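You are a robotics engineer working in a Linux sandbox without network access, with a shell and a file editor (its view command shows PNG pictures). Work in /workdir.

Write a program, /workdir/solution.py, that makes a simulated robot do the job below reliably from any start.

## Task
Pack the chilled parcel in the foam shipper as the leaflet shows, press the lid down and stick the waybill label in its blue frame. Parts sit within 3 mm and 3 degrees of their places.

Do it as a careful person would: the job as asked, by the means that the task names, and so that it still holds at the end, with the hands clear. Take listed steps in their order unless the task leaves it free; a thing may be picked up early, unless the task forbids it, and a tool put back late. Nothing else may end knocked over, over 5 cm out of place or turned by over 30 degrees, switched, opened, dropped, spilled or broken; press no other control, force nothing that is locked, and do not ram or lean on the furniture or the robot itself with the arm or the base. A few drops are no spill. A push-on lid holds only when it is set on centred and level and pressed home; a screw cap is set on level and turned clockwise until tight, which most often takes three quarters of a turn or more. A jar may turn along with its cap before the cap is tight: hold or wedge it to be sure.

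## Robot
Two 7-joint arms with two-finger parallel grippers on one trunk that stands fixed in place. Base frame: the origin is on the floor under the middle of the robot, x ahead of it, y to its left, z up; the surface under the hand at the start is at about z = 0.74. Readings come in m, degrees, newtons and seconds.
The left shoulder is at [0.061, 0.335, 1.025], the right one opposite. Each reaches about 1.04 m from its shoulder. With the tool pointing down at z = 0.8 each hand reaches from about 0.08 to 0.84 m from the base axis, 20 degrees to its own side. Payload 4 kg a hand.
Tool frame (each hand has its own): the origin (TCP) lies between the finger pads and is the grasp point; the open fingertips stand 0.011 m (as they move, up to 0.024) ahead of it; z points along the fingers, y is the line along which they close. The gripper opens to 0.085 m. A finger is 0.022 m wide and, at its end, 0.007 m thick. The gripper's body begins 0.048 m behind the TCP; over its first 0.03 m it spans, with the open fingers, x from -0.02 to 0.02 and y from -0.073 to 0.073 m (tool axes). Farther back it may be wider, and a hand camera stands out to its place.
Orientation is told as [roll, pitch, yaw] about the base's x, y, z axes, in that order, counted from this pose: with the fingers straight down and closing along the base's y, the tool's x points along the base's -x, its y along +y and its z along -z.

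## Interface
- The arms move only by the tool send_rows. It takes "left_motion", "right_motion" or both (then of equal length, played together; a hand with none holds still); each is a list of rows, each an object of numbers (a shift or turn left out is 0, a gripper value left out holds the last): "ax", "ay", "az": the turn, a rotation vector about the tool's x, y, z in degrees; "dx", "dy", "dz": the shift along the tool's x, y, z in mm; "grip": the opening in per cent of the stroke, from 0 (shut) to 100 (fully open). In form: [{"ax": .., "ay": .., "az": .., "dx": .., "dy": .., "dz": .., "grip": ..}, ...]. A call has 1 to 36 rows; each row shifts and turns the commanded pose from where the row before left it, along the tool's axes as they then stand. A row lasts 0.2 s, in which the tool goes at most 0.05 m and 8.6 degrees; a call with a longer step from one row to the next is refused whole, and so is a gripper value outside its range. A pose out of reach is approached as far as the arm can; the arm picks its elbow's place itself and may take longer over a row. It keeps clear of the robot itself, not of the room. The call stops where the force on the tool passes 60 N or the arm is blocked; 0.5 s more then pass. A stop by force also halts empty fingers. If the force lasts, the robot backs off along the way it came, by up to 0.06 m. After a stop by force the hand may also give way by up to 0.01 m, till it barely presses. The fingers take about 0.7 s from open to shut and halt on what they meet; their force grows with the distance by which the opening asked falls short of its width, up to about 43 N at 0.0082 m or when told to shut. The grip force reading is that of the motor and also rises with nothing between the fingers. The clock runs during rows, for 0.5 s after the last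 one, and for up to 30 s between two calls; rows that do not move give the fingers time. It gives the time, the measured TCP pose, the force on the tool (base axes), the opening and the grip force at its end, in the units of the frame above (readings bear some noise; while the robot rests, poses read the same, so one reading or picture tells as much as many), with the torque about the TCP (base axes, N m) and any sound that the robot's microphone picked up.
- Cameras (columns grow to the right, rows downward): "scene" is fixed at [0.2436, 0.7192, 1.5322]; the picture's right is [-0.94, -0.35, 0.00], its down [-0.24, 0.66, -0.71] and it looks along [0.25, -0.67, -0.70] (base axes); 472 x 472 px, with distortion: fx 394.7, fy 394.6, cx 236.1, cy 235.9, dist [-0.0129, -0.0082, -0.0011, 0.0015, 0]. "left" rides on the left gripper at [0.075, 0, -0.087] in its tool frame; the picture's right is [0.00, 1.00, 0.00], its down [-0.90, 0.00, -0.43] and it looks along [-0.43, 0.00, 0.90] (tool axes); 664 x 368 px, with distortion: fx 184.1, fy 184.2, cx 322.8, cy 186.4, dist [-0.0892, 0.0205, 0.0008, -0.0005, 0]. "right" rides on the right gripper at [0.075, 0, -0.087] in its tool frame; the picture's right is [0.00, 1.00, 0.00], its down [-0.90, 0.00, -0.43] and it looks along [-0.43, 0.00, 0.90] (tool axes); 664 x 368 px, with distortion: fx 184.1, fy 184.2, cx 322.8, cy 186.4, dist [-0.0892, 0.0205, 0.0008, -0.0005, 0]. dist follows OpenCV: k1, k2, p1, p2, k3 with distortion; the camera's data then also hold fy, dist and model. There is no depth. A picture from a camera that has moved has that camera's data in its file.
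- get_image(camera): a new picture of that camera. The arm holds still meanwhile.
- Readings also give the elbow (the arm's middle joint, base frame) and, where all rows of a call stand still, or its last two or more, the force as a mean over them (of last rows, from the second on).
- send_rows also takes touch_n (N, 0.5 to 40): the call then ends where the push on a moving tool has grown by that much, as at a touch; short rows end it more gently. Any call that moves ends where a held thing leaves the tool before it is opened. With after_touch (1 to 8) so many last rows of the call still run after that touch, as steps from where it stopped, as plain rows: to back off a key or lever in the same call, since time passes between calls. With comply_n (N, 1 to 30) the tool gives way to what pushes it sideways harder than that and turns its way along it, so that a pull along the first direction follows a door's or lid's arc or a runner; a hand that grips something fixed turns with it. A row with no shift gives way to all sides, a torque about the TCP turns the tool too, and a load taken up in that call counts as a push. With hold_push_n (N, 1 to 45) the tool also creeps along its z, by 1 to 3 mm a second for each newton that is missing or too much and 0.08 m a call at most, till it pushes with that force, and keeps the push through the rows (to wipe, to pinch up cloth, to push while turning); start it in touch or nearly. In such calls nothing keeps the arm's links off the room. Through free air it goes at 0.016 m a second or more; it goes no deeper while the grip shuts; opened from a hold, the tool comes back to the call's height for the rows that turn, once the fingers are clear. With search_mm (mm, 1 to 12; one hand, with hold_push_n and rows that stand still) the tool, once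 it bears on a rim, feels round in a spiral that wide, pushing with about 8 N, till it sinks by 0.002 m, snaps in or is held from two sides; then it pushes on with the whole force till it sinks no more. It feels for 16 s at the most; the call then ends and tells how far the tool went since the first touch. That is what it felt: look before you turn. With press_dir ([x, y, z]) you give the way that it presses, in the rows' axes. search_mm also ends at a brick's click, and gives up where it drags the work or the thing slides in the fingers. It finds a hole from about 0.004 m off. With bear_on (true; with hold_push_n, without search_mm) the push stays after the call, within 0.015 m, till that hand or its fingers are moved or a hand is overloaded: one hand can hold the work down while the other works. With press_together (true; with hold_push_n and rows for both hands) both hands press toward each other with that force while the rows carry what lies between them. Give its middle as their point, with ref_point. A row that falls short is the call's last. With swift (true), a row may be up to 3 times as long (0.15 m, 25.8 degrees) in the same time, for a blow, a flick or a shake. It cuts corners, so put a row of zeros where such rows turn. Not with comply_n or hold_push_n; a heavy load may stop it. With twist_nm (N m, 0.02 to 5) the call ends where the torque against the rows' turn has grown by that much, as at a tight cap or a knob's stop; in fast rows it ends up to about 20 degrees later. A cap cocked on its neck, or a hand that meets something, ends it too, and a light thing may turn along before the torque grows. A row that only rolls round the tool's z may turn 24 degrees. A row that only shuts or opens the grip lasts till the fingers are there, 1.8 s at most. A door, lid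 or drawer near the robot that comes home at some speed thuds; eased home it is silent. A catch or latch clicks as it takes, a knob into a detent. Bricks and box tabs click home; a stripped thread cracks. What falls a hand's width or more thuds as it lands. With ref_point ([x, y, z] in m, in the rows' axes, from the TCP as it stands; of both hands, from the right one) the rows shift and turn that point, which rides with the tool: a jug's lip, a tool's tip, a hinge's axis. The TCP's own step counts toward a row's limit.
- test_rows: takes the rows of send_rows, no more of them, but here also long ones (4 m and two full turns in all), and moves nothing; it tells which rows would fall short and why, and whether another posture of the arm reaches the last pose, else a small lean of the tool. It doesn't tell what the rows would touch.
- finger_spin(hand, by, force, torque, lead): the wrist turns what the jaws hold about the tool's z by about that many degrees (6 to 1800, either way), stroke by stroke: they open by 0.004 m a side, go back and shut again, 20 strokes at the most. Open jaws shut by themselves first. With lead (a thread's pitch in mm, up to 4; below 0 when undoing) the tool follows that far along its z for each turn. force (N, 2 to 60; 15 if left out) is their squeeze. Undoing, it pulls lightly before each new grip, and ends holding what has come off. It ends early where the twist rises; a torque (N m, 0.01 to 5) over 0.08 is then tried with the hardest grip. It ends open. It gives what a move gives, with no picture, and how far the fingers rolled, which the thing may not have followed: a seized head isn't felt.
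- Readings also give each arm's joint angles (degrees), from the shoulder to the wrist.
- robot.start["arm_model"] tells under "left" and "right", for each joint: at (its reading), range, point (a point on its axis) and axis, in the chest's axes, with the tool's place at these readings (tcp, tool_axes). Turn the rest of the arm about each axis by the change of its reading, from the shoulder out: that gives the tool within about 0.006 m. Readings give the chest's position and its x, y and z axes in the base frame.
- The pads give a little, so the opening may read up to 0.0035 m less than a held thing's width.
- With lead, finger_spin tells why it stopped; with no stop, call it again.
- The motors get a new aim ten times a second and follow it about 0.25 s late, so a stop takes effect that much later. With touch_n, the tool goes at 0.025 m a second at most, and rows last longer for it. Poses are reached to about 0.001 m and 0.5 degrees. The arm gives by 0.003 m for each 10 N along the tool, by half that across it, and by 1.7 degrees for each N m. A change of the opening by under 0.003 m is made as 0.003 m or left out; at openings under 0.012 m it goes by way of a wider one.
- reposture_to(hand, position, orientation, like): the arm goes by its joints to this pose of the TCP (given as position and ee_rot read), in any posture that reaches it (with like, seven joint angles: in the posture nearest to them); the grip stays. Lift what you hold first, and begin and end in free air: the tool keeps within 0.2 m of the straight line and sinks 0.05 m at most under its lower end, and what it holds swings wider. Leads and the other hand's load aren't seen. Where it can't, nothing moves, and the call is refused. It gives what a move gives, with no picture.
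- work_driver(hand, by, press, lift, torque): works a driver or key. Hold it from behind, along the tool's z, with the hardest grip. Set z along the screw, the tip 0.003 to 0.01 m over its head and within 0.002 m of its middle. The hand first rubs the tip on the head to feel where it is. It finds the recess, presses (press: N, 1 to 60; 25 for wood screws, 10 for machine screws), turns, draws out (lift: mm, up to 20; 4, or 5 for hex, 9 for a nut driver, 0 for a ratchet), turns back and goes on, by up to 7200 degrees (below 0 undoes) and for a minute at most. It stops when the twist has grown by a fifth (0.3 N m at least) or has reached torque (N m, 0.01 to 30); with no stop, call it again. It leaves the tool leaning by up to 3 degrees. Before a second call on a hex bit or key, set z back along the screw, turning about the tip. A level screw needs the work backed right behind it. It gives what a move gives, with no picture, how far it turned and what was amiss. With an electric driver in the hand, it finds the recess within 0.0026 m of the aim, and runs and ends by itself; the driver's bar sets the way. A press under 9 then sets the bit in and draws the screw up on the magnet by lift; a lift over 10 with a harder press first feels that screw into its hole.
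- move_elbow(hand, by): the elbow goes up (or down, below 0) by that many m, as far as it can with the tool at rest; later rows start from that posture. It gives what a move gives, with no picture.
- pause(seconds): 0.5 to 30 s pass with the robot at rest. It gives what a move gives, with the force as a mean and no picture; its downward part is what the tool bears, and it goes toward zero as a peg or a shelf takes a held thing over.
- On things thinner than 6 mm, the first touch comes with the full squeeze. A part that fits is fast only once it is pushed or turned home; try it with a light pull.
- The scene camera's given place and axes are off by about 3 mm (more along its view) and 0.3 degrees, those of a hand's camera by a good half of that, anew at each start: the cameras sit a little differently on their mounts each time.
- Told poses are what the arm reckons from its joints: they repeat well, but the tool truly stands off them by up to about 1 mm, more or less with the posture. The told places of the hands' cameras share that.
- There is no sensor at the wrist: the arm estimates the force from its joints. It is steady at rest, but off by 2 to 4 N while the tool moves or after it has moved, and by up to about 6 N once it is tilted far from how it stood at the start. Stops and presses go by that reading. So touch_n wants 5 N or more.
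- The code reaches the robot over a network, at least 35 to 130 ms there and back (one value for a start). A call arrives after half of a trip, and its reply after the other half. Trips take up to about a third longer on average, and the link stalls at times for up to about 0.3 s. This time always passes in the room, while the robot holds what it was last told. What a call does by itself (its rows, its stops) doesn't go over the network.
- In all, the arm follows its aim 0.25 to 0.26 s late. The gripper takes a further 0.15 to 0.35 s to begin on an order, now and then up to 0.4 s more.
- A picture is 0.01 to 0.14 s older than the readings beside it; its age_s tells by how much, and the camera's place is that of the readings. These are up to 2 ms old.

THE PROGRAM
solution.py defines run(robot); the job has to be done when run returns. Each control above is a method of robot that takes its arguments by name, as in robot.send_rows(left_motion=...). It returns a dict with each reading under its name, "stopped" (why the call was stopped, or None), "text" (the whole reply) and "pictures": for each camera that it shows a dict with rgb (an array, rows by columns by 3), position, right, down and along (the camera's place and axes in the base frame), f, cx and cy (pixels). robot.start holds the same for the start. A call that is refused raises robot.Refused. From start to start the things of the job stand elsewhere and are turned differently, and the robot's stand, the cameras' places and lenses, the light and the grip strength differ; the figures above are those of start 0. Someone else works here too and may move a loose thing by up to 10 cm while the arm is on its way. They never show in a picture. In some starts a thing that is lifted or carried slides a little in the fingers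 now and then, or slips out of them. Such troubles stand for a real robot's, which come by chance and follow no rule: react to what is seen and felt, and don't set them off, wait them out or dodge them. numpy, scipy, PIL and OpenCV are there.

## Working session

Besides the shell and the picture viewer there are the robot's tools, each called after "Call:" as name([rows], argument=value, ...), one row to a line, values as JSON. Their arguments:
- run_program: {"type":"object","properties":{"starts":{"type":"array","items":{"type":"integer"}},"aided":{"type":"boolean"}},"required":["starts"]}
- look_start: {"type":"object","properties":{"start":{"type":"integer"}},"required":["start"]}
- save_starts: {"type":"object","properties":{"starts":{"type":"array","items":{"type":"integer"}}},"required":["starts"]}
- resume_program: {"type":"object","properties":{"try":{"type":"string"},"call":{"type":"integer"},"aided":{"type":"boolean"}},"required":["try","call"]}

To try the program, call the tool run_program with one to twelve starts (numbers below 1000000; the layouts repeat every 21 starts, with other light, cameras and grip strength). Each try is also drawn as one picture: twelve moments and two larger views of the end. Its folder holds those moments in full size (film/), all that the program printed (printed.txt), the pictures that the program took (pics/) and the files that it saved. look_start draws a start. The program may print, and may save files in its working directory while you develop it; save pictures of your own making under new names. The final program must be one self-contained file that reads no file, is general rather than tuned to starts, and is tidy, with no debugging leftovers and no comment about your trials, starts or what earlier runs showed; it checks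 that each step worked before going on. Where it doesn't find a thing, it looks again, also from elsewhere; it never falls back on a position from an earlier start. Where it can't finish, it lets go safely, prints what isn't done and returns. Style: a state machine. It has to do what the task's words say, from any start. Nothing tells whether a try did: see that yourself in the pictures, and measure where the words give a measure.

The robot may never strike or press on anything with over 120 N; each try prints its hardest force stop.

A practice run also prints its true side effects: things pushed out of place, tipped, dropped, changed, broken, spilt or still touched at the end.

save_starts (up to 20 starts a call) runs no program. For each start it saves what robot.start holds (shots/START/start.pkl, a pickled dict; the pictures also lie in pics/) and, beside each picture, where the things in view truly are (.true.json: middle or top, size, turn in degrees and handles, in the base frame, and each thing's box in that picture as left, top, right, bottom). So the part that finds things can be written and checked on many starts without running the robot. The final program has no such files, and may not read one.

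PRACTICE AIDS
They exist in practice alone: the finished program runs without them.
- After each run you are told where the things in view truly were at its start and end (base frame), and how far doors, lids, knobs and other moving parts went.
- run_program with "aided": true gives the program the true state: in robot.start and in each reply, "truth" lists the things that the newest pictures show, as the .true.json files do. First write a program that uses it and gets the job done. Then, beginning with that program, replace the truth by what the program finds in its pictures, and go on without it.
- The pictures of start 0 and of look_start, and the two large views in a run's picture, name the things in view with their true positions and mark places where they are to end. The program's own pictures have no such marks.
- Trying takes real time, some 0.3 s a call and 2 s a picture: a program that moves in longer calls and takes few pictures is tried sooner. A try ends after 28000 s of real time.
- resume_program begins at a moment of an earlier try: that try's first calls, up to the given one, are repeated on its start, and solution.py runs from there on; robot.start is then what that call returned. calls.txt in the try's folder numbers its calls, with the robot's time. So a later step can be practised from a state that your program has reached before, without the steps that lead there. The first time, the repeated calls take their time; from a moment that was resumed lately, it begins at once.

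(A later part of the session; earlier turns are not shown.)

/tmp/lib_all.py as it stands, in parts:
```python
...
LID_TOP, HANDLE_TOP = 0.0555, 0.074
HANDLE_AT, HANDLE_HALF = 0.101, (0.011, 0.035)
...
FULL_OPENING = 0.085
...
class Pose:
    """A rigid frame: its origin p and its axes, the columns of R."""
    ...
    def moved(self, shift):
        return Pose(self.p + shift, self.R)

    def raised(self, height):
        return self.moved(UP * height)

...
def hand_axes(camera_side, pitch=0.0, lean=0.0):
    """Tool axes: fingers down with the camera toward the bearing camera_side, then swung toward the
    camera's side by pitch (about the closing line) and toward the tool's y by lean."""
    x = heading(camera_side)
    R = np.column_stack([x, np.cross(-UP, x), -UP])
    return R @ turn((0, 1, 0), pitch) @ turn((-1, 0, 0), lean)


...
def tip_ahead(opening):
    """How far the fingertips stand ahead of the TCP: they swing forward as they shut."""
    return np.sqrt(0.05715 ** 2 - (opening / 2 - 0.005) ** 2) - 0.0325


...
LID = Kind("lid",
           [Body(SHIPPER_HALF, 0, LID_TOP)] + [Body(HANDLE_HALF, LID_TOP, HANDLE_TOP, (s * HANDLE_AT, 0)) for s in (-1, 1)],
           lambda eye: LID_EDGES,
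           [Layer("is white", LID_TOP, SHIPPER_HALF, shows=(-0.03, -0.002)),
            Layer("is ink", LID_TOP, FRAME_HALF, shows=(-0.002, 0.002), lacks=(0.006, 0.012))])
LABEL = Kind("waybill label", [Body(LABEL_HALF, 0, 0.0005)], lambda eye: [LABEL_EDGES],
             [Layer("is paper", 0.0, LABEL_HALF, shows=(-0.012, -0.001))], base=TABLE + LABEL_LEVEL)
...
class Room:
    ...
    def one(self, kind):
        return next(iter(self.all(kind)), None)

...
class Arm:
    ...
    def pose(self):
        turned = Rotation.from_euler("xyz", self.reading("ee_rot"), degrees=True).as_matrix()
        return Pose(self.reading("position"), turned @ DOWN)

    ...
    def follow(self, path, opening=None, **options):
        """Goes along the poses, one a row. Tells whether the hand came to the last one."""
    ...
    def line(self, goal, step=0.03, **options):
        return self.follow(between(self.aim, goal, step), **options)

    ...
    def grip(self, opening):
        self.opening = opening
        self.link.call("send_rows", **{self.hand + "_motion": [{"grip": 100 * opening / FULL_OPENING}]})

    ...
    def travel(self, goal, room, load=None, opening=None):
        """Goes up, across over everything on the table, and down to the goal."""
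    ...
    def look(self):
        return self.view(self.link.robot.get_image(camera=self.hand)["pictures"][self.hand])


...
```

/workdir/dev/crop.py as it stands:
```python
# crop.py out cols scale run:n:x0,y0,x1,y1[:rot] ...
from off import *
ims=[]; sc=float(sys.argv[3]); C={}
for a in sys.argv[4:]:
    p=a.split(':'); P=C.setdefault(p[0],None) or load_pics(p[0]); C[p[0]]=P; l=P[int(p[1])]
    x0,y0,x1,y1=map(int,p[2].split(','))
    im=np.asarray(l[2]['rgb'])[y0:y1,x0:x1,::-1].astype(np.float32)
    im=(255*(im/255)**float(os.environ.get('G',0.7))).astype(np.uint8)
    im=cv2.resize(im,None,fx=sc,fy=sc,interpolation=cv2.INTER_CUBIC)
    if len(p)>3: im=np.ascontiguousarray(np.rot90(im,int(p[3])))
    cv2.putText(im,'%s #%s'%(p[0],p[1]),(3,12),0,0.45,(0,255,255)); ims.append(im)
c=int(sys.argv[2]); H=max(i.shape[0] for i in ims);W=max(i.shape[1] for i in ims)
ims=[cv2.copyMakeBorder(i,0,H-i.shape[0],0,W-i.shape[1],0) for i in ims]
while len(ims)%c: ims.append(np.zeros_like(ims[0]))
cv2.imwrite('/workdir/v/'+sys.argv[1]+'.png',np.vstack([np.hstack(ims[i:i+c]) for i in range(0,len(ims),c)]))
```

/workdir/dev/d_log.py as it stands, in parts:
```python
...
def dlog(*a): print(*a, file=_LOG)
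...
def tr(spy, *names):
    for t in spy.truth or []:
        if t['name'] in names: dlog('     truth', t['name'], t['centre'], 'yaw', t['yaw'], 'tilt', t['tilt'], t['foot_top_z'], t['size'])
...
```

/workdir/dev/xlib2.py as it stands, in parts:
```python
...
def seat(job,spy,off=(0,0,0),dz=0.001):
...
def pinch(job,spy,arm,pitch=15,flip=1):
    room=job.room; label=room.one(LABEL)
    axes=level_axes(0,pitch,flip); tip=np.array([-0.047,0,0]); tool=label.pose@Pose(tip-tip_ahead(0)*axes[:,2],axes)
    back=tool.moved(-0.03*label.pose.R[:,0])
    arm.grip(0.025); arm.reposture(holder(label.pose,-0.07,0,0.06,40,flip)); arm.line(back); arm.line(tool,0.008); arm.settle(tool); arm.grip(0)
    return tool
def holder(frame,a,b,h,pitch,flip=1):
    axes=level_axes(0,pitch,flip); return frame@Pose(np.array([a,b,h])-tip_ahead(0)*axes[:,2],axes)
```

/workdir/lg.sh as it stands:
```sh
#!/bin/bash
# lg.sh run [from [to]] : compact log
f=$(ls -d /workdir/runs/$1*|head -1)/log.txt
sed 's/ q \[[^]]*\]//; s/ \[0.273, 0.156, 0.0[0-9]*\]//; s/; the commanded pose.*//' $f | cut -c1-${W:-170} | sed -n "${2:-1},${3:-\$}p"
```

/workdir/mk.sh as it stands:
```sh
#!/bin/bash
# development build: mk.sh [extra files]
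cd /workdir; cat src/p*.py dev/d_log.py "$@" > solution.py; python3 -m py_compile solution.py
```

```bash
cd /workdir && ./lg.sh 017 23 | sed 's/| true-bel.*//; s/truth waybill label/L/' | grep -v " n[36] \|pic right"
```

```text
     truth foam shipper [0.484, 0.077, 0.771] yaw 4.0 tilt 0 [0.74, 0.803]
     truth foam lid [0.484, 0.077, 0.831] yaw 4.0 tilt 0 [0.794, 0.868]
  #275 t479.9 send_ l n17 [0.4901, 0.2102, 0.9301] F [1.4, -1.5, -0.8] w 0.0847 0.0 
  #276 t481.4 send_ r n1 [0.4203, -0.4496, 1.0197] F [4.1, 1.7, 0.5] w 0.0251 0.1 
  #277 t487.2 repos r n0 [0.6282, -0.2412, 0.8911] F [4.4, 1.4, -0.4] w 0.0251 0.2 
  #278 t489.1 send_ r n5 [0.6166, -0.2405, 0.8214] F [3.5, 1.0, -1.1] w 0.0251 0.1 
  #279 t490.7 send_ r n5 [0.6461, -0.2412, 0.8218] F [2.4, -0.3, 0.3] w 0.0251 0.1 
  #280 t491.7 send_ r n2 [0.6469, -0.2393, 0.822] F [2.2, -1.2, 0.6] w 0.0251 0.1 
  #281 t492.7 send_ r n2 [0.6461, -0.2408, 0.822] F [2.9, -1.0, 0.7] w 0.0251 0.0 
  #282 t493.7 send_ r n2 [0.6468, -0.2405, 0.8214] F [2.8, -1.1, 0.5] w 0.0251 0.1 
  #283 t494.9 send_ r n1 [0.6478, -0.2407, 0.8274] F [1.4, -0.7, 7.4] w 0.0004 27.5 
  #285 t497.1 send_ r n8 [0.6463, -0.2411, 0.8517] F [2.8, 1.1, -1.3] w 0.0004 27.5 
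  #286 t499.9 send_ r n11 [0.6657, -0.2409, 0.9985] F [4.6, 1.5, -0.3] w 0.0004 27.9 
     L [0.718, -0.24, 0.95] yaw -90.0 tilt 48 [0.906, 0.995] [0.092, 0.13, 0.0]
  #288 t504.8 send_ r n21 [0.4301, 0.074, 1.0117] F [4.7, 0.2, 0.4] w 0.0004 27.4 
pitch 30
  #290 pic left 
     L [0.483, 0.077, 0.963] yaw -86.0 tilt 47 [0.919, 1.008] [0.092, 0.13, 0.0]
pitch 15
  #294 pic left 
     L [0.489, 0.078, 0.97] yaw -86.0 tilt 37 [0.937, 1.003] [0.092, 0.13, 0.0]
pitch 25
  #298 pic left 
     L [0.485, 0.078, 0.965] yaw -86.0 tilt 44 [0.924, 1.006] [0.092, 0.13, 0.0]
  #300 t516.6 send_ r n12 [0.4291, 0.073, 0.9693] F [5.1, 1.6, 0.5] w 0.0004 27.6 
h 0.11
  #302 pic left 
     L [0.485, 0.077, 0.925] yaw -86.0 tilt 44 [0.884, 0.966] [0.092, 0.13, 0.0]
  #304 t519.6 send_ r n5 [0.4294, 0.0731, 0.9547] F [5.6, 0.9, 1.6] w 0.0004 27.2 
h 0.095
  #306 pic left 
     L [0.485, 0.077, 0.911] yaw -86.0 tilt 44 [0.87, 0.952] [0.092, 0.13, 0.0]
  #308 t522.3 send_ r n4 [0.4297, 0.0733, 0.9445] F [6.8, 0.1, 2.8] w 0.0004 26.9 
h 0.085
  #310 pic left 
     L [0.485, 0.078, 0.9] yaw -86.0 tilt 44 [0.859, 0.941] [0.092, 0.13, 0.0]
  #312 t525.1 send_ r n4 [0.4296, 0.0735, 0.9348] F [6.3, -1.2, 3.0] w 0.0004 27.7 
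h 0.075
  #314 pic left 
     L [0.485, 0.078, 0.891] yaw -86.0 tilt 44 [0.85, 0.932] [0.092, 0.13, 0.0]
  #316 t528.1 send_ r n5 [0.4297, 0.0729, 0.9196] F [5.7, -1.2, 1.4] w 0.0004 27.3 
h 0.06
  #318 pic left 
     L [0.492, 0.078, 0.883] yaw -86.0 tilt 34 [0.85, 0.917] [0.092, 0.13, 0.0]
  #320 t531.0 send_ r n5 [0.4141, 0.0728, 0.9198] F [4.4, 0.4, -1.8] w 0.0004 27.2 
back 15
  #321 pic left 
     L [0.476, 0.077, 0.883] yaw -86.0 tilt 34 [0.85, 0.917] [0.092, 0.13, 0.0]
  #323 t533.2 send_ r n7 [0.395, 0.0705, 0.9202] F [5.8, 0.3, -0.6] w 0.0004 27.0 
back 35
  #324 pic left 
     L [0.457, 0.075, 0.884] yaw -86.0 tilt 34 [0.85, 0.917] [0.092, 0.13, 0.0]
  #326 t535.0 send_ r n5 [0.3936, 0.0851, 0.9197] F [4.2, 0.0, -1.7] w 0.0004 27.6 
side 15
  #327 pic left 
     L [0.455, 0.089, 0.883] yaw -86.0 tilt 34 [0.85, 0.917] [0.092, 0.13, 0.0]
  #329 t538.7 send_ r n15 [0.4298, 0.0725, 0.9589] F [5.6, 0.0, -2.3] w 0.0004 27.6 
up
  #330 pic left 
     L [0.486, 0.077, 0.915] yaw -86.0 tilt 44 [0.875, 0.956] [0.092, 0.13, 0.0]
  #332 t542.3 send_ r n14 [0.4304, 0.0725, 1.0091] F [4.3, 0.6, -2.2] w 0.0004 27.5 
up
  #333 pic left 
     L [0.486, 0.077, 0.965] yaw -86.0 tilt 44 [0.924, 1.006] [0.092, 0.13, 0.0]
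== end t542.3
```

```bash
cd /workdir/dev && python3 crop.py a 3 1.7 017:284:220,20,480,280:1 017:287:220,20,480,280:1 017:315:220,20,480,280:1 017:319:220,20,480,280:1 017:314:200,0,460,260:2 017:318:200,0,460,260:2; grep "#28[23] t" ../runs/017_start3/log.txt
```

```text
  #282 t493.7 send_ r n2 [0.6468, -0.2405, 0.8214] F [2.8, -1.1, 0.5] w 0.0251 0.1 q [27, 65, 13, 130, -18, -85, 74] 
  #283 t494.9 send_ r n1 [0.6478, -0.2407, 0.8274] F [1.4, -0.7, 7.4] w 0.0004 27.5 q [27, 65, 13, 130, -18, -86, 74] 
```

View /workdir/v/a.png

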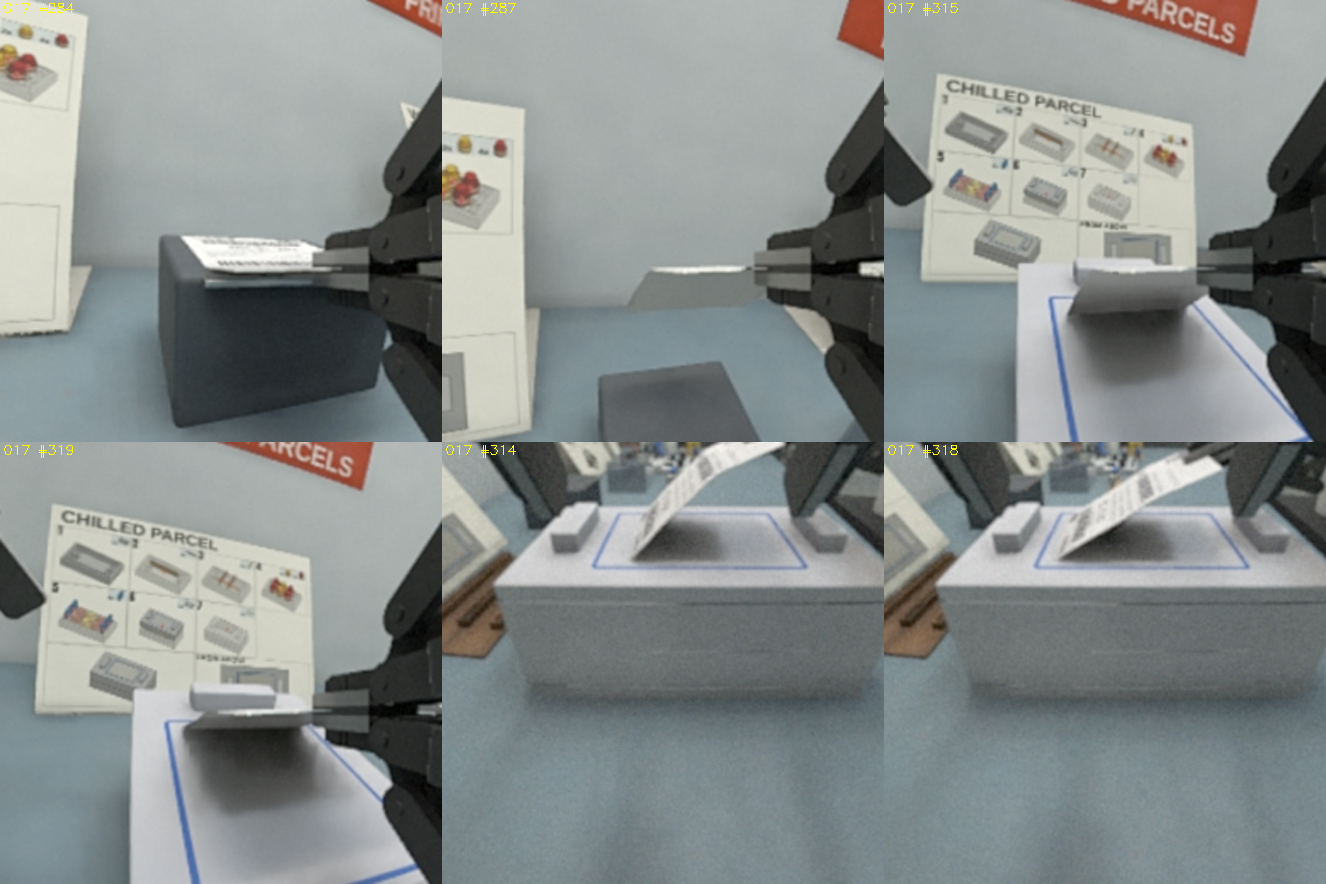

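```bash
cd /workdir && cat > dev/x8.py <<'E'
def HOOK(job,spy):
    seat(job,spy,(-2.5,0,1.0)); room=job.room
    obs,arm=job.arms; lid=room.one(LID); top=lid.pose.raised(LID_TOP)
    def see(tag,own=True):
        dlog(tag); obs.look(); tr(spy,'waybill label')
        if own: arm.look()
    def presser(a,b,h): return top@Pose((a,b,h+tip_ahead(0)),hand_axes(0))
    obs.travel(presser(0.06,0,0.06),room,opening=0)
    tool=pinch(job,spy,arm)
    arm.line(tool.raised(0.03),0.005); arm.line(holder(room.one(LABEL).pose,-0.03,0,0.17,30),0.015)
    arm.line(holder(top,-0.05,0,0.12,35),0.02); see('above')
    arm.line(holder(top,-0.05,0,0.025,35),0.005); see('h25')
    arm.line(holder(top,-0.044,0,0.018,35),0.003); see('h18')
    obs.line(presser(0.045,0,0.01)); obs.line(presser(0.045,0,-0.01),0.002,touch_n=6); see('touch')
    obs.line(obs.aim.raised(-0.003)); see('pressed')
    obs.line(presser(0.06,0,0.06)); see('off')
    arm.line(holder(top,-0.025,0,0.05,35),0.003); see('lifted')
    arm.line(holder(top,-0.044,0,0.018,35),0.003); see('h18')
    arm.grip(0.012); see('open')
    arm.line(arm.aim.moved(-0.015*arm.aim.R[:,2]),0.003); see('out 15')
    arm.line(arm.aim.moved(-0.025*arm.aim.R[:,2]),0.005); see('out 40')
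    arm.line(arm.aim.moved(-0.04*arm.aim.R[:,2]),0.01); see('out 80')
E
./mk.sh dev/xlib2.py dev/x8.py
```

```text
(no output)
```

Call:
resume_program(try="009_start3", call=257, aided=true)

```text
start 3: the program ran to its end; ended at 531 s after 65 calls; force stops 0; side effects: none; picture: runs/018_start3/film.png
truly, at the start (base frame, m): foam shipper middle [0.484, 0.077, 0.771], turned 4.0 degrees; long divider middle [0.763, 0.03, 0.767], turned -90.0 degrees; short divider middle [0.725, 0.03, 0.767], turned -90.0 degrees; short divider middle [0.687, 0.03, 0.767], turned -90.0 degrees; chilli sauce bottle middle [0.618, -0.098, 0.779], turned -72.0 degrees; honey bottle middle [0.698, -0.354, 0.779], turned -131.0 degrees; chilli sauce bottle middle [0.566, -0.194, 0.779], turned -36.0 degrees; chilli sauce bottle middle [0.453, -0.356, 0.779], turned 163.0 degrees; honey bottle middle [0.716, -0.128, 0.779], turned 111.0 degrees; chilli sauce bottle middle [0.425, -0.178, 0.779], turned 45.0 degrees; ice brick middle [0.335, 0.349, 0.774], turned 142.0 degrees; ice brick middle [0.623, 0.437, 0.774], turned -33.0 degrees; ice brick middle [0.378, 0.236, 0.774], turned 121.0 degrees; ice brick middle [0.857, 0.391, 0.774], turned -126.0 degrees; foam lid middle [0.588, 0.27, 0.777], turned -2.0 degrees; waybill label middle [0.718, -0.24, 0.815], turned -90.0 degrees
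truly, at the end (base frame, m): foam shipper middle [0.484, 0.077, 0.771], turned 4.0 degrees; foam lid middle [0.483, 0.076, 0.831], turned 4.0 degrees; waybill label middle [0.479, 0.077, 0.85], turned -86.0 degrees; leaflet middle [0.886, 0.094, 0.873], turned -88.0 degrees; label feeder middle [0.736, -0.24, 0.777], turned -90.0 degrees
```

```bash
cd /workdir && ./lg.sh 018 16 | sed 's/| true-bel.*//; s/truth waybill label/L/' | grep -v "pic right"
```

```text
  #271 t473.4 send_ l n2 [0.5823, 0.0849, 0.9211] F [0.5, 0.4, -1.5] w 0.0414 27.5 
  #272 t474.6 send_ l n3 [0.5821, 0.085, 0.9159] F [1.0, 0.5, 1.3] w 0.0414 27.6 
  #273 pic left 
     truth foam shipper [0.484, 0.077, 0.771] yaw 4.0 tilt 0 [0.74, 0.803]
     truth foam lid [0.482, 0.077, 0.871] yaw 5.0 tilt 1 [0.833, 0.91]
  #274 t476.2 send_ l n1 [0.5821, 0.085, 0.9156] F [0.9, 0.4, 1.6] w 0.0847 0.1 
  #275 t477.4 send_ l n3 [0.5821, 0.085, 0.9155] F [0.9, 0.5, 1.6] w 0.0847 0.0 
  #276 t479.2 send_ l n6 [0.4528, 0.0772, 0.9504] F [2.7, 0.1, 0.1] w 0.0847 0.0 
  #277 pic left 
     fit[seat] share 0.99 n269 shift [-1.0, 0.3, -1.0] turn 0.3
     truth foam shipper [0.484, 0.077, 0.771] yaw 4.0 tilt 0 [0.74, 0.803]
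     truth foam lid [0.483, 0.077, 0.831] yaw 4.0 tilt 0 [0.794, 0.868]
  #278 t481.1 send_ l n3 [0.541, 0.0803, 0.934] F [0.7, 0.5, -0.1] w 0.0 25.0 
  #279 t482.6 send_ r n1 [0.4203, -0.4496, 1.0196] F [3.2, 2.0, 1.8] w 0.0247 0.0 
  #280 t488.4 repos r n0 [0.6284, -0.2409, 0.8908] F [6.5, -0.1, 1.0] w 0.0247 0.0 
  #281 t490.3 send_ r n5 [0.6173, -0.2404, 0.8225] F [3.5, 0.1, 1.7] w 0.0247 0.1 
  #282 t491.9 send_ r n5 [0.6467, -0.2407, 0.8218] F [1.8, 1.4, -1.0] w 0.0247 0.0 
  #283 t493.3 send_ r n1 [0.6475, -0.2407, 0.8272] F [0.1, -0.5, 6.3] w 0.0008 27.6 
  #284 t495.5 send_ r n8 [0.6465, -0.2406, 0.8517] F [5.4, 1.8, -0.7] w 0.0004 27.0 
  #285 t498.3 send_ r n11 [0.6655, -0.2404, 0.9982] F [4.7, 3.2, -0.6] w 0.0004 27.0 
  #286 t503.2 send_ r n22 [0.4108, 0.0722, 0.9832] F [5.2, -1.1, -0.1] w 0.0004 27.1 
above
  #287 pic left 
     L [0.46, 0.076, 0.931] yaw -86.0 tilt 51 [0.884, 0.979] [0.092, 0.13, 0.0]
  #289 t508.1 send_ r n20 [0.4105, 0.072, 0.8881] F [3.6, 1.9, 1.9] w 0.0004 27.1 
h25
  #290 pic left 
     L [0.477, 0.077, 0.867] yaw -86.0 tilt 9 [0.85, 0.884] [0.092, 0.13, 0.0]
  #292 t509.9 send_ r n5 [0.4156, 0.072, 0.8807] F [1.6, 1.3, 1.3] w 0.0004 27.3 
h18
  #293 pic left 
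     L [0.483, 0.078, 0.863] yaw -86.0 tilt 0 [0.85, 0.876] [0.092, 0.13, 0.0]
  #295 t511.2 send_ l n3 [0.5258, 0.0793, 0.8843] F [1.9, -0.9, 1.7] w 0.0 25.0 
  #296 t513.5 send_ l n11 [0.5263, 0.079, 0.8732] F [0.6, 0.2, 2.1] w 0.0 25.4 stopped in row 9 (left hand): the force on the tool changed by as much as was asked
touch
  #297 pic left 
     L [0.483, 0.077, 0.863] yaw -86.0 tilt 1 [0.849, 0.876] [0.092, 0.13, 0.0]
  #299 t514.7 send_ l n2 [0.5264, 0.0789, 0.8722] F [0.9, 0.2, 4.5] w 0.0 24.8 
pressed
  #300 pic left 
     L [0.483, 0.078, 0.861] yaw -86.0 tilt 1 [0.848, 0.875] [0.092, 0.13, 0.0]
  #302 t516.3 send_ l n4 [0.5405, 0.0814, 0.9341] F [2.5, 1.3, -0.5] w 0.0 25.1 
off
  #303 pic left 
     L [0.483, 0.078, 0.863] yaw -86.0 tilt 1 [0.85, 0.876] [0.092, 0.13, 0.0]
  #305 t519.9 send_ r n14 [0.4358, 0.0738, 0.9126] F [4.7, 1.3, -0.6] w 0.0004 27.9 
lifted
  #306 pic left 
     L [0.499, 0.079, 0.879] yaw -86.0 tilt 27 [0.85, 0.908] [0.092, 0.13, 0.0]
  #308 t523.5 send_ r n14 [0.4159, 0.0727, 0.8801] F [5.5, 2.5, 1.3] w 0.0004 27.7 
h18
  #309 pic left 
     L [0.483, 0.078, 0.862] yaw -86.0 tilt 1 [0.849, 0.876] [0.092, 0.13, 0.0]
  #311 t524.9 send_ r n1 [0.4162, 0.0719, 0.8811] F [5.7, 0.5, 2.2] w 0.0118 0.1 
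open
  #312 pic left 
     L [0.481, 0.078, 0.859] yaw -86.0 tilt 3 [0.847, 0.872] [0.092, 0.13, 0.0]
  #314 t526.8 send_ r n6 [0.4035, 0.071, 0.8892] F [4.4, 1.4, -1.3] w 0.0122 0.1 
out 15
  #315 pic left 
     L [0.481, 0.078, 0.861] yaw -86.0 tilt 6 [0.85, 0.872] [0.092, 0.13, 0.0]
  #317 t528.8 send_ r n6 [0.3833, 0.0699, 0.9037] F [5.3, 0.6, -2.3] w 0.0122 0.1 
out 40
  #318 pic left 
     L [0.479, 0.077, 0.85] yaw -86.0 tilt 0 [0.85, 0.85] [0.092, 0.13, 0.0]
  #320 t530.6 send_ r n5 [0.3501, 0.0671, 0.9265] F [4.1, 1.2, -2.6] w 0.0122 0.0 
out 80
  #321 pic left 
     L [0.479, 0.077, 0.85] yaw -86.0 tilt 0 [0.85, 0.85] [0.092, 0.13, 0.0]
== end t530.6
```

```bash
cd /workdir/dev && G=1 python3 crop.py a 3 1.6 018:293:190,40,470,330 018:306:190,40,470,330 018:321:190,40,470,330 018:294:220,40,500,330:1 018:307:220,40,500,330:1 018:316:220,40,500,330:1
```

```text
(no output)
```

View /workdir/v/a.png

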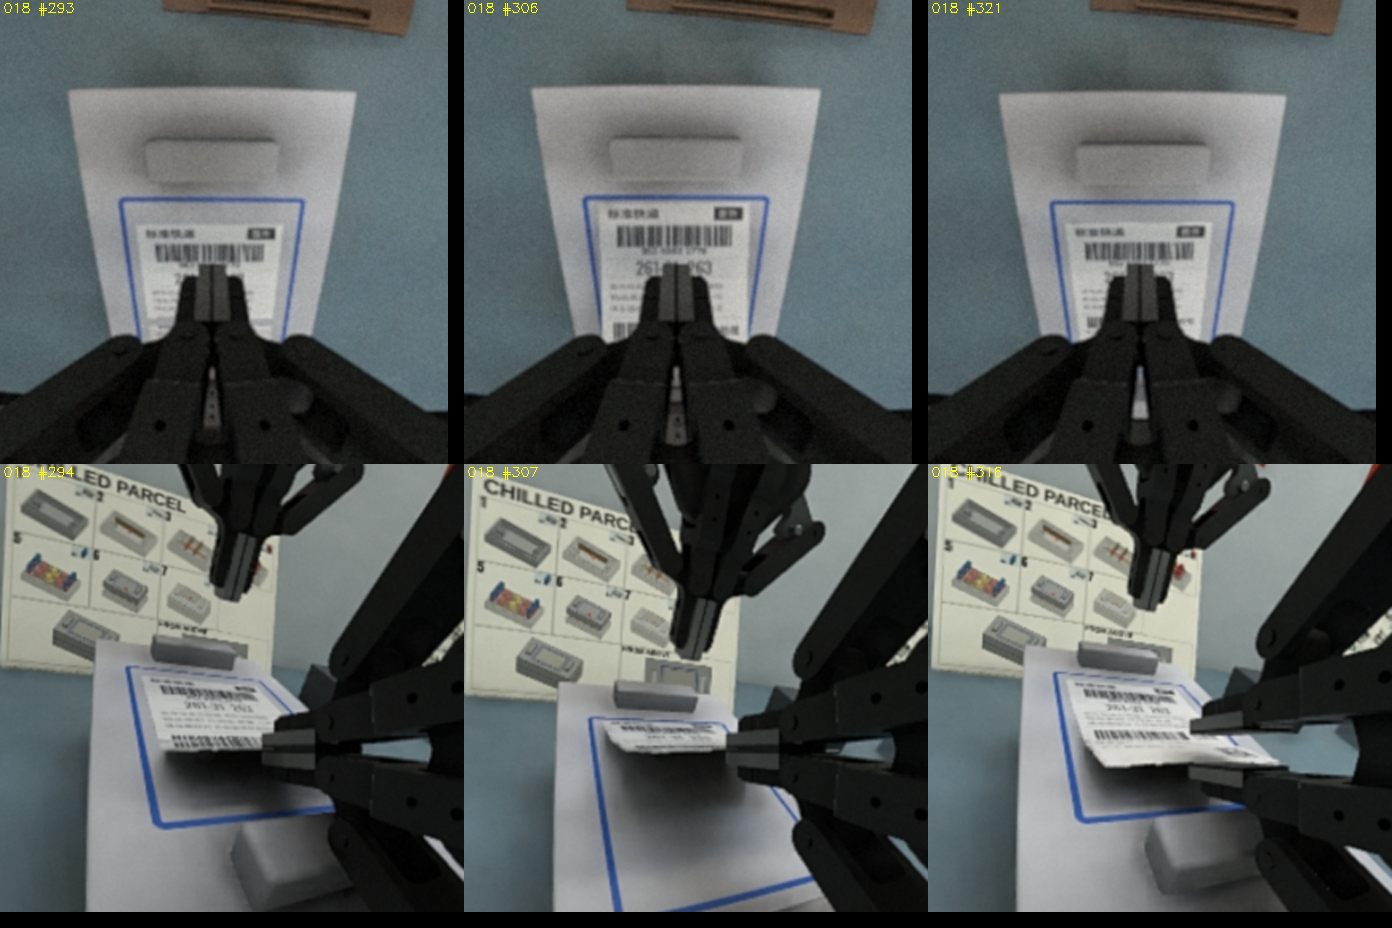

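```bash
cd /workdir && cat > dev/x9.py <<'E'
def HOOK(job,spy):
    seat(job,spy,(0,-3.5,-1.5)); room=job.room
    obs,arm=job.arms; lid=room.one(LID); top=lid.pose.raised(LID_TOP)
    def see(tag):
        dlog(tag); obs.look(); tr(spy,'waybill label','foam lid')
    def presser(a,b,h): return top@Pose((a,b,h+tip_ahead(0)),hand_axes(0))
    obs.travel(presser(0.0,0,0.03),room,opening=0)
    obs.line(presser(0,0,0.001),0.005); obs.follow([obs.aim]*16,hold_push_n=35); see('lid pressed')
    obs.aim=obs.pose; obs.line(presser(0.06,0,0.06)); see('off')
    tool=pinch(job,spy,arm)
    arm.line(tool.raised(0.03),0.005); arm.line(holder(room.one(LABEL).pose,-0.03,0,0.17,30),0.015)
    arm.line(holder(top,-0.05,0,0.12,35),0.02)
    arm.line(holder(top,-0.04,0,0.018,35),0.006); arm.look(); see('h18')
    arm.grip(0.012); arm.line(arm.aim.moved(-0.04*arm.aim.R[:,2]),0.005); arm.line(arm.aim.raised(0.08).moved([0,-0.15,0]),0.02); see('released')
    def drag(b):
        obs.line(presser(0,b,0.006)); obs.line(presser(0,b,-0.002),0.003); obs.line(presser(0,b+0.006,-0.002),0.002); see('dragged')
        obs.line(presser(0,b,-0.002),0.002); obs.line(presser(0,b,0.01)); see('back')
    drag(0)
    for n in (6,12,25):
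        obs.line(presser(0,0,0.001),0.005); obs.follow([obs.aim]*12,hold_push_n=n); see('pressed %d'%n)
        obs.aim=obs.pose; obs.line(presser(0,0,0.02)); drag(0)
    dlog([t for t in spy.truth if t['name']=='waybill label'])
E
./mk.sh dev/xlib2.py dev/x9.py
```

```text
(no output)
```

Call:
resume_program(try="009_start3", call=257, aided=true)

```text
start 3: the program ran to its end; ended at 563 s after 81 calls; force stops 0; side effects: none; picture: runs/019_start3/film.png
truly, at the start (base frame, m): foam shipper middle [0.484, 0.077, 0.771], turned 4.0 degrees; long divider middle [0.763, 0.03, 0.767], turned -90.0 degrees; short divider middle [0.725, 0.03, 0.767], turned -90.0 degrees; short divider middle [0.687, 0.03, 0.767], turned -90.0 degrees; chilli sauce bottle middle [0.618, -0.098, 0.779], turned -72.0 degrees; honey bottle middle [0.698, -0.354, 0.779], turned -131.0 degrees; chilli sauce bottle middle [0.566, -0.194, 0.779], turned -36.0 degrees; chilli sauce bottle middle [0.453, -0.356, 0.779], turned 163.0 degrees; honey bottle middle [0.716, -0.128, 0.779], turned 111.0 degrees; chilli sauce bottle middle [0.425, -0.178, 0.779], turned 45.0 degrees; ice brick middle [0.335, 0.349, 0.774], turned 142.0 degrees; ice brick middle [0.623, 0.437, 0.774], turned -33.0 degrees; ice brick middle [0.378, 0.236, 0.774], turned 121.0 degrees; ice brick middle [0.857, 0.391, 0.774], turned -126.0 degrees; foam lid middle [0.588, 0.27, 0.777], turned -2.0 degrees; waybill label middle [0.718, -0.24, 0.815], turned -90.0 degrees
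truly, at the end (base frame, m): foam shipper middle [0.486, 0.077, 0.771], turned 4.0 degrees; foam lid middle [0.486, 0.077, 0.831], turned 4.0 degrees; waybill label middle [0.473, 0.07, 0.85], turned -86.0 degrees; leaflet middle [0.886, 0.094, 0.873], turned -88.0 degrees; label feeder middle [0.736, -0.24, 0.777], turned -90.0 degrees
```

```bash
cd /workdir && W=260 ./lg.sh 019 16 | sed 's/| true-bel.*//; s/truth waybill label/L/; s/ \[0.092, 0.13, 0.0\]//; s/truth foam//' | grep -v " pic \| r n"
```

```text
  #271 t473.1 send_ l n3 [0.5835, 0.0779, 0.915] F [0.8, 1.7, 0.3] w 0.0414 28.6 
      shipper [0.484, 0.077, 0.771] yaw 4.0 tilt 0 [0.74, 0.803]
      lid [0.484, 0.074, 0.872] yaw 2.0 tilt 1 [0.832, 0.912]
  #273 t474.8 send_ l n1 [0.5836, 0.0778, 0.915] F [0.7, 1.4, 0.6] w 0.0847 0.1 
  #274 t476.0 send_ l n3 [0.5836, 0.0778, 0.9149] F [0.7, 1.4, 0.6] w 0.0847 0.0 
  #275 t477.8 send_ l n6 [0.4513, 0.0789, 0.9514] F [1.4, -0.6, -0.6] w 0.0847 0.0 
     fit[seat] share 0.96 n271 shift [-0.1, 0.4, -0.9] turn 0.3
      shipper [0.484, 0.077, 0.771] yaw 4.0 tilt 0 [0.74, 0.803]
      lid [0.484, 0.077, 0.831] yaw 4.0 tilt 0 [0.794, 0.868]
  #277 t479.6 send_ l n3 [0.4826, 0.0761, 0.9031] F [0.5, -0.2, 1.3] w 0.0 25.5 
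  #278 t481.6 send_ l n7 [0.4826, 0.0763, 0.875] F [1.7, -0.7, 1.3] w 0.0 25.6 
  #279 t485.6 send_ l n17 [0.4852, 0.0748, 0.8617] F [-3.4, 2.0, 35.2] w 0.0 24.7 
lid pressed
      lid [0.485, 0.076, 0.827] yaw 4.0 tilt 0 [0.79, 0.864]
     L [0.718, -0.24, 0.815] yaw -90.0 tilt 0 [0.815, 0.816]
  #281 t487.2 send_ l n5 [0.5392, 0.0823, 0.9145] F [1.8, 0.0, -0.2] w 0.0 25.5 
off
      lid [0.496, 0.078, 0.835] yaw 4.0 tilt 2 [0.793, 0.877]
     L [0.718, -0.24, 0.815] yaw -90.0 tilt 0 [0.815, 0.816]
h18
      lid [0.499, 0.079, 0.833] yaw 4.0 tilt 2 [0.792, 0.875]
     L [0.49, 0.072, 0.865] yaw -87.0 tilt 1 [0.85, 0.879]
released
      lid [0.484, 0.077, 0.831] yaw 4.0 tilt 0 [0.794, 0.868]
     L [0.471, 0.07, 0.85] yaw -86.0 tilt 0 [0.85, 0.85]
  #299 t523.2 send_ l n4 [0.4819, 0.0763, 0.8808] F [2.7, 1.6, 0.7] w 0.0 25.9 
  #300 t524.6 send_ l n4 [0.4824, 0.0761, 0.8743] F [1.2, 0.3, 3.7] w 0.0 24.8 
  #301 t526.2 send_ l n5 [0.4818, 0.0795, 0.8741] F [0.4, -3.6, 7.8] w 0.0 25.1 
dragged
      lid [0.484, 0.078, 0.831] yaw 4.0 tilt 0 [0.794, 0.868]
     L [0.471, 0.071, 0.85] yaw -86.0 tilt 0 [0.85, 0.85]
  #303 t527.5 send_ l n3 [0.4819, 0.0794, 0.8739] F [-1.1, 0.3, 11.7] w 0.0 25.3 
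  #304 t528.5 send_ l n2 [0.4808, 0.0776, 0.878] F [1.9, 0.7, -0.1] w 0.0 25.7 
back
      lid [0.484, 0.078, 0.831] yaw 4.0 tilt 0 [0.794, 0.868]
     L [0.471, 0.071, 0.85] yaw -86.0 tilt 0 [0.85, 0.85]
  #306 t529.5 send_ l n2 [0.4826, 0.0767, 0.8747] F [1.1, -0.2, -0.7] w 0.0 25.4 
  #307 t532.7 send_ l n13 [0.4831, 0.0762, 0.874] F [1.6, 0.3, 6.6] w 0.0 24.7 
pressed 6
      lid [0.484, 0.077, 0.831] yaw 4.0 tilt 0 [0.794, 0.868]
     L [0.471, 0.071, 0.85] yaw -86.0 tilt 0 [0.85, 0.85]
  #309 t533.8 send_ l n2 [0.4815, 0.0774, 0.8902] F [0.6, -0.9, -1.5] w 0.0 24.9 
  #310 t534.8 send_ l n2 [0.4819, 0.0765, 0.8797] F [0.4, 0.0, 0.5] w 0.0 25.4 
  #311 t536.2 send_ l n4 [0.4822, 0.0764, 0.8741] F [0.0, 1.2, 5.5] w 0.0 24.7 
  #312 t537.8 send_ l n5 [0.4817, 0.0799, 0.8742] F [1.4, -3.6, 7.4] w 0.0 25.0 
dragged
      lid [0.484, 0.078, 0.831] yaw 4.0 tilt 0 [0.794, 0.868]
     L [0.471, 0.071, 0.85] yaw -86.0 tilt 0 [0.85, 0.85]
  #314 t539.0 send_ l n3 [0.482, 0.0796, 0.8741] F [-1.2, 1.6, 13.2] w 0.0 24.8 
  #315 t540.0 send_ l n2 [0.4815, 0.0769, 0.8771] F [0.5, 0.6, 0.1] w 0.0 25.2 
back
      lid [0.484, 0.078, 0.831] yaw 4.0 tilt 0 [0.794, 0.868]
     L [0.471, 0.071, 0.85] yaw -86.0 tilt 0 [0.85, 0.85]
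  #317 t541.1 send_ l n2 [0.4819, 0.077, 0.8757] F [0.2, -0.9, -0.3] w 0.0 25.3 
  #318 t544.3 send_ l n13 [0.4825, 0.0762, 0.8739] F [-0.8, 1.3, 13.6] w 0.0 25.0 
pressed 12
      lid [0.485, 0.077, 0.831] yaw 4.0 tilt 0 [0.794, 0.868]
     L [0.472, 0.07, 0.85] yaw -86.0 tilt 0 [0.85, 0.85]
  #320 t545.4 send_ l n2 [0.4816, 0.0767, 0.8876] F [1.3, -0.8, -0.8] w 0.0 25.0 
  #321 t546.4 send_ l n2 [0.4813, 0.0768, 0.8798] F [1.1, 1.4, 0.6] w 0.0 25.5 
  #322 t547.8 send_ l n4 [0.4817, 0.0766, 0.8742] F [0.6, -0.4, 5.5] w 0.0 24.8 
  #323 t549.4 send_ l n5 [0.4818, 0.0796, 0.8739] F [-0.4, -5.2, 9.4] w 0.0 24.5 
dragged
      lid [0.485, 0.078, 0.831] yaw 4.0 tilt 0 [0.794, 0.868]
     L [0.472, 0.071, 0.85] yaw -86.0 tilt 0 [0.85, 0.85]
  #325 t550.6 send_ l n3 [0.4824, 0.0795, 0.8736] F [-1.5, 1.1, 13.8] w 0.0 25.0 
  #326 t551.6 send_ l n2 [0.4817, 0.0781, 0.8774] F [0.6, 0.1, -0.4] w 0.0 25.5 
back
      lid [0.485, 0.078, 0.831] yaw 4.0 tilt 0 [0.794, 0.868]
     L [0.472, 0.071, 0.85] yaw -86.0 tilt 0 [0.85, 0.85]
  #328 t552.7 send_ l n2 [0.4824, 0.0761, 0.8755] F [-0.5, 1.4, 0.5] w 0.0 25.4 
  #329 t555.9 send_ l n13 [0.4843, 0.0745, 0.8709] F [-0.8, 2.2, 23.6] w 0.0 25.0 
pressed 25
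      lid [0.486, 0.077, 0.828] yaw 4.0 tilt 0 [0.791, 0.865]
     L [0.473, 0.07, 0.847] yaw -86.0 tilt 0 [0.847, 0.847]
  #331 t557.0 send_ l n2 [0.4799, 0.0777, 0.8802] F [0.8, 0.0, -0.6] w 0.0 25.5 
  #332 t558.0 send_ l n2 [0.4817, 0.0775, 0.8791] F [0.0, 0.8, 0.5] w 0.0 25.4 
  #333 t559.4 send_ l n4 [0.4823, 0.0773, 0.8741] F [0.1, 0.3, 6.7] w 0.0 25.0 
  #334 t560.7 send_ l n4 [0.4818, 0.0797, 0.8741] F [1.7, -4.3, 8.6] w 0.0 25.0 
dragged
      lid [0.486, 0.077, 0.831] yaw 4.0 tilt 0 [0.794, 0.868]
     L [0.473, 0.07, 0.85] yaw -86.0 tilt 0 [0.85, 0.85]
  #336 t562.0 send_ l n3 [0.482, 0.0793, 0.874] F [-0.3, 1.9, 13.5] w 0.0 24.5 
  #337 t563.0 send_ l n2 [0.481, 0.0765, 0.8769] F [0.9, 0.8, -0.5] w 0.0 25.8 
back
      lid [0.486, 0.077, 0.831] yaw 4.0 tilt 0 [0.794, 0.868]
     L [0.473, 0.07, 0.85] yaw -86.0 tilt 0 [0.85, 0.85]
[{'name': 'waybill label', 'centre': [0.473, 0.07, 0.85], 'size':, 'yaw': -86.0, 'tilt': 0, 'foot_top_z': [0.85, 0.85]}]
== end t563.0
```

```bash
cd /workdir && cat > dev/x10.py <<'E'
def HOOK(job,spy):
    seat(job,spy,(3.5,0,0)); room=job.room
    arm,obs=job.arms; lid=room.one(LID); top=lid.pose.raised(LID_TOP)
    def see(tag):
        dlog(tag); arm.look(); tr(spy,'foam lid','foam shipper')
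    def presser(a,b,h): return top@Pose((a,b,h+tip_ahead(0)),hand_axes(0))
    def pull():
        g=top@Pose((HANDLE_AT,0,0.003+tip_ahead(0.07)),hand_axes(0))
        arm.line(g.raised(0.03),opening=FULL_OPENING); arm.line(g,0.01); arm.grip(0.069); arm.line(g.raised(0.008),0.002); see('pulled')
        arm.line(g,0.004); arm.grip(FULL_OPENING); arm.line(g.raised(0.03))
    pull()
    for n in (10,20,32,45):
        arm.line(presser(0,0,0.03),opening=0); arm.line(presser(0,0,0.001),0.005); arm.follow([arm.aim]*16,hold_push_n=n); see('pressed %d'%n)
        arm.line(arm.aim.raised(0.04),0.01); arm.line(presser(0,0,0.03)); pull()
E
./mk.sh dev/xlib2.py dev/x10.py
```

```text
(no output)
```

Call:
resume_program(try="009_start3", call=257, aided=true)

```text
start 3: the program ran to its end; ended at 572 s after 84 calls; force stops 0; side effects: none; picture: runs/020_start3/film.png
truly, at the start (base frame, m): foam shipper middle [0.484, 0.077, 0.771], turned 4.0 degrees; long divider middle [0.763, 0.03, 0.767], turned -90.0 degrees; short divider middle [0.725, 0.03, 0.767], turned -90.0 degrees; short divider middle [0.687, 0.03, 0.767], turned -90.0 degrees; chilli sauce bottle middle [0.618, -0.098, 0.779], turned -72.0 degrees; honey bottle middle [0.698, -0.354, 0.779], turned -131.0 degrees; chilli sauce bottle middle [0.566, -0.194, 0.779], turned -36.0 degrees; chilli sauce bottle middle [0.453, -0.356, 0.779], turned 163.0 degrees; honey bottle middle [0.716, -0.128, 0.779], turned 111.0 degrees; chilli sauce bottle middle [0.425, -0.178, 0.779], turned 45.0 degrees; ice brick middle [0.335, 0.349, 0.774], turned 142.0 degrees; ice brick middle [0.623, 0.437, 0.774], turned -33.0 degrees; ice brick middle [0.378, 0.236, 0.774], turned 121.0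 degrees; ice brick middle [0.857, 0.391, 0.774], turned -126.0 degrees; foam lid middle [0.588, 0.27, 0.777], turned -2.0 degrees; waybill label middle [0.718, -0.24, 0.815], turned -90.0 degrees
truly, at the end (base frame, m): foam shipper middle [0.486, 0.076, 0.771], turned 4.0 degrees; foam lid middle [0.494, 0.078, 0.835], turned 4.0 degrees; waybill label middle [0.718, -0.24, 0.815], turned -90.0 degrees; platen roller middle [0.495, -0.52, 0.755], turned -90.0 degrees; print head middle [0.555, -0.5, 0.765], turned -90.0 degrees; leaflet middle [0.886, 0.094, 0.873], turned -88.0 degrees; roll cover middle [0.66, -0.495, 0.785], turned -90.0 degrees; label feeder middle [0.736, -0.24, 0.777], turned -90.0 degrees; printer body middle [0.605, -0.723, 0.775], turned -90.0 degrees
```

```bash
cd /workdir && W=260 ./lg.sh 020 16 | sed 's/| true-bel.*//; s/truth waybill label/L/; s/ \[0.092, 0.13, 0.0\]//; s/truth foam//' | grep -v " pic \| n[234] .*F [^a-z]*w [0-9. ]*$"
```

```text
      shipper [0.484, 0.077, 0.771] yaw 4.0 tilt 0 [0.74, 0.803]
      lid [0.488, 0.078, 0.871] yaw 3.0 tilt 1 [0.832, 0.909]
  #274 t475.9 send_ l n1 [0.5875, 0.083, 0.916] F [1.8, -0.7, -0.4] w 0.0847 0.1 
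  #276 t478.9 send_ l n6 [0.4508, 0.0782, 0.9502] F [2.5, 0.3, 0.7] w 0.0847 0.0 
     fit[seat] share 0.93 n261 shift [4.9, 1.1, 3.6] turn 2.2
      shipper [0.484, 0.077, 0.771] yaw 4.0 tilt 0 [0.74, 0.803]
      lid [0.49, 0.078, 0.835] yaw 4.0 tilt 2 [0.794, 0.877]
  #278 t480.8 send_ l n6 [0.5866, 0.0853, 0.8976] F [-0.1, 0.2, 0.2] w 0.0847 0.1 
  #279 t482.4 send_ l n5 [0.5868, 0.0851, 0.868] F [0.4, -0.7, 0.6] w 0.0847 0.1 
  #280 t483.8 send_ l n1 [0.5868, 0.0841, 0.8686] F [0.9, -2.0, 0.3] w 0.0695 1.8 
  #281 t485.5 send_ l n6 [0.587, 0.0852, 0.8763] F [1.6, 0.2, -2.4] w 0.0692 0.6 
pulled
      shipper [0.484, 0.077, 0.771] yaw 4.0 tilt 0 [0.74, 0.803]
      lid [0.491, 0.079, 0.839] yaw 4.0 tilt 1 [0.801, 0.878]
  #284 t488.2 send_ l n1 [0.5869, 0.0848, 0.868] F [2.0, 1.6, 0.3] w 0.0851 0.0 
  #286 t491.0 send_ l n5 [0.4853, 0.079, 0.9034] F [2.2, 0.5, -0.7] w 0.0 25.0 
  #287 t493.0 send_ l n7 [0.4877, 0.0778, 0.8755] F [0.8, -0.5, 1.6] w 0.0 25.2 
  #288 t497.0 send_ l n17 [0.4875, 0.0765, 0.8661] F [0.0, 1.2, 10.9] w 0.0 24.8 
pressed 10
      shipper [0.484, 0.077, 0.77] yaw 4.0 tilt 0 [0.739, 0.802]
      lid [0.49, 0.078, 0.83] yaw 4.0 tilt 0 [0.793, 0.867]
  #290 t498.9 send_ l n6 [0.4868, 0.0764, 0.9017] F [0.7, 0.7, -1.3] w 0.0 25.3 
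  #292 t501.4 send_ l n5 [0.5882, 0.085, 0.8983] F [1.3, 0.1, -0.3] w 0.0851 0.0 
  #293 t503.0 send_ l n5 [0.5882, 0.0851, 0.8682] F [0.4, 1.0, 1.4] w 0.0851 0.0 
  #294 t504.4 send_ l n1 [0.5881, 0.0846, 0.8684] F [0.5, -0.2, 2.2] w 0.0695 1.3 
  #295 t506.2 send_ l n6 [0.5882, 0.0844, 0.8765] F [0.7, 1.5, 0.3] w 0.0695 0.6 
pulled
      shipper [0.484, 0.077, 0.771] yaw 4.0 tilt 0 [0.74, 0.803]
      lid [0.492, 0.078, 0.84] yaw 4.0 tilt 0 [0.802, 0.877]
  #298 t508.9 send_ l n1 [0.588, 0.0848, 0.8689] F [2.2, 1.2, 0.9] w 0.0851 0.1 
  #300 t511.7 send_ l n5 [0.487, 0.078, 0.9039] F [1.0, 1.4, -1.3] w 0.0 28.1 
  #301 t513.7 send_ l n7 [0.4872, 0.0779, 0.8759] F [0.3, 0.0, 4.7] w 0.0 27.5 
  #302 t517.7 send_ l n17 [0.4887, 0.0775, 0.8628] F [-2.0, 0.9, 19.6] w 0.0 24.7 
pressed 20
      shipper [0.484, 0.077, 0.768] yaw 4.0 tilt 0 [0.736, 0.799]
      lid [0.492, 0.078, 0.827] yaw 4.0 tilt 0 [0.79, 0.864]
  #304 t519.5 send_ l n6 [0.4872, 0.0776, 0.8921] F [1.1, -0.2, -0.9] w 0.0 28.0 
  #306 t522.1 send_ l n5 [0.5879, 0.0843, 0.8982] F [0.8, 0.7, 0.2] w 0.0851 0.0 
  #307 t523.7 send_ l n5 [0.588, 0.0847, 0.8681] F [0.4, -0.5, 1.0] w 0.0851 0.0 
  #308 t524.7 send_ l n1 [0.5881, 0.0842, 0.8683] F [0.7, -1.6, 1.4] w 0.0695 1.0 
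  #309 t526.5 send_ l n6 [0.5877, 0.0843, 0.8761] F [1.9, 0.6, -1.7] w 0.0695 0.7 
pulled
      shipper [0.484, 0.077, 0.771] yaw 4.0 tilt 0 [0.74, 0.803]
      lid [0.493, 0.078, 0.839] yaw 4.0 tilt 0 [0.801, 0.877]
  #312 t529.2 send_ l n1 [0.588, 0.0845, 0.8688] F [1.1, 0.4, 0.7] w 0.0851 0.1 
  #314 t532.0 send_ l n5 [0.4868, 0.0783, 0.9042] F [1.4, -0.8, -0.2] w 0.0 28.0 
  #315 t533.9 send_ l n7 [0.4869, 0.0775, 0.8755] F [0.8, 0.3, 1.8] w 0.0 24.4 
  #316 t537.9 send_ l n17 [0.4896, 0.0765, 0.8621] F [-3.0, 2.8, 30.9] w 0.0 25.0 
pressed 32
      shipper [0.485, 0.077, 0.767] yaw 4.0 tilt 0 [0.736, 0.799]
      lid [0.494, 0.077, 0.827] yaw 4.0 tilt 0 [0.79, 0.864]
  #318 t539.8 send_ l n6 [0.4871, 0.077, 0.8854] F [-0.2, 0.5, -0.6] w 0.0 28.2 
  #320 t542.4 send_ l n5 [0.5882, 0.0847, 0.8981] F [0.1, 0.1, -0.8] w 0.0851 0.1 
  #321 t544.0 send_ l n5 [0.587, 0.0845, 0.8681] F [0.8, 0.5, 1.3] w 0.0851 0.1 
  #322 t545.2 send_ l n1 [0.5876, 0.0837, 0.8687] F [1.9, -0.9, 0.3] w 0.0695 0.1 
  #323 t547.0 send_ l n6 [0.5876, 0.0839, 0.8764] F [0.9, 0.6, -1.5] w 0.0695 0.7 
pulled
      shipper [0.485, 0.077, 0.771] yaw 4.0 tilt 0 [0.74, 0.803]
      lid [0.494, 0.078, 0.84] yaw 4.0 tilt 0 [0.802, 0.877]
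  #326 t549.6 send_ l n1 [0.5877, 0.0841, 0.8684] F [2.1, -0.5, -1.0] w 0.0851 0.0 
  #328 t552.9 send_ l n5 [0.4869, 0.0781, 0.9034] F [0.2, 1.2, -0.5] w 0.0 25.3 
  #329 t554.9 send_ l n7 [0.4867, 0.078, 0.8757] F [0.1, 0.5, 4.3] w 0.0 25.3 
  #330 t558.9 send_ l n17 [0.4903, 0.0759, 0.8659] F [-5.0, 3.7, 43.8] w 0.0 24.9 
pressed 45
      shipper [0.486, 0.076, 0.771] yaw 4.0 tilt 0 [0.74, 0.803]
      lid [0.496, 0.077, 0.832] yaw 4.0 tilt 0 [0.795, 0.869]
  #332 t560.8 send_ l n6 [0.487, 0.0771, 0.8802] F [1.9, 0.2, -0.7] w 0.0 25.5 
  #334 t563.4 send_ l n5 [0.5876, 0.0841, 0.8983] F [1.2, 0.6, 0.4] w 0.0847 0.1 
  #335 t565.0 send_ l n5 [0.5876, 0.0848, 0.8684] F [0.7, 0.2, 0.1] w 0.0847 0.0 
  #336 t566.1 send_ l n1 [0.5875, 0.0837, 0.8692] F [1.4, -1.2, 1.7] w 0.0695 2.2 
  #337 t567.9 send_ l n6 [0.5883, 0.0841, 0.8774] F [0.7, -0.1, -2.3] w 0.0692 0.8 
pulled
      shipper [0.486, 0.076, 0.771] yaw 4.0 tilt 0 [0.74, 0.803]
      lid [0.494, 0.079, 0.84] yaw 4.0 tilt 0 [0.802, 0.877]
  #340 t570.6 send_ l n1 [0.5875, 0.0845, 0.8685] F [2.2, -0.7, 0.8] w 0.0851 0.0 
== end t571.8
```

```bash
cd /workdir && sed -i 's/seat(job,spy,(3.5,0,0))/seat(job,spy,(-3.5,0,0)); assert [t for t in spy.truth if t["name"]=="foam lid"][0]["tilt"]==0/' dev/x10.py && ./mk.sh dev/xlib2.py dev/x10.py
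```

```text
(no output)
```

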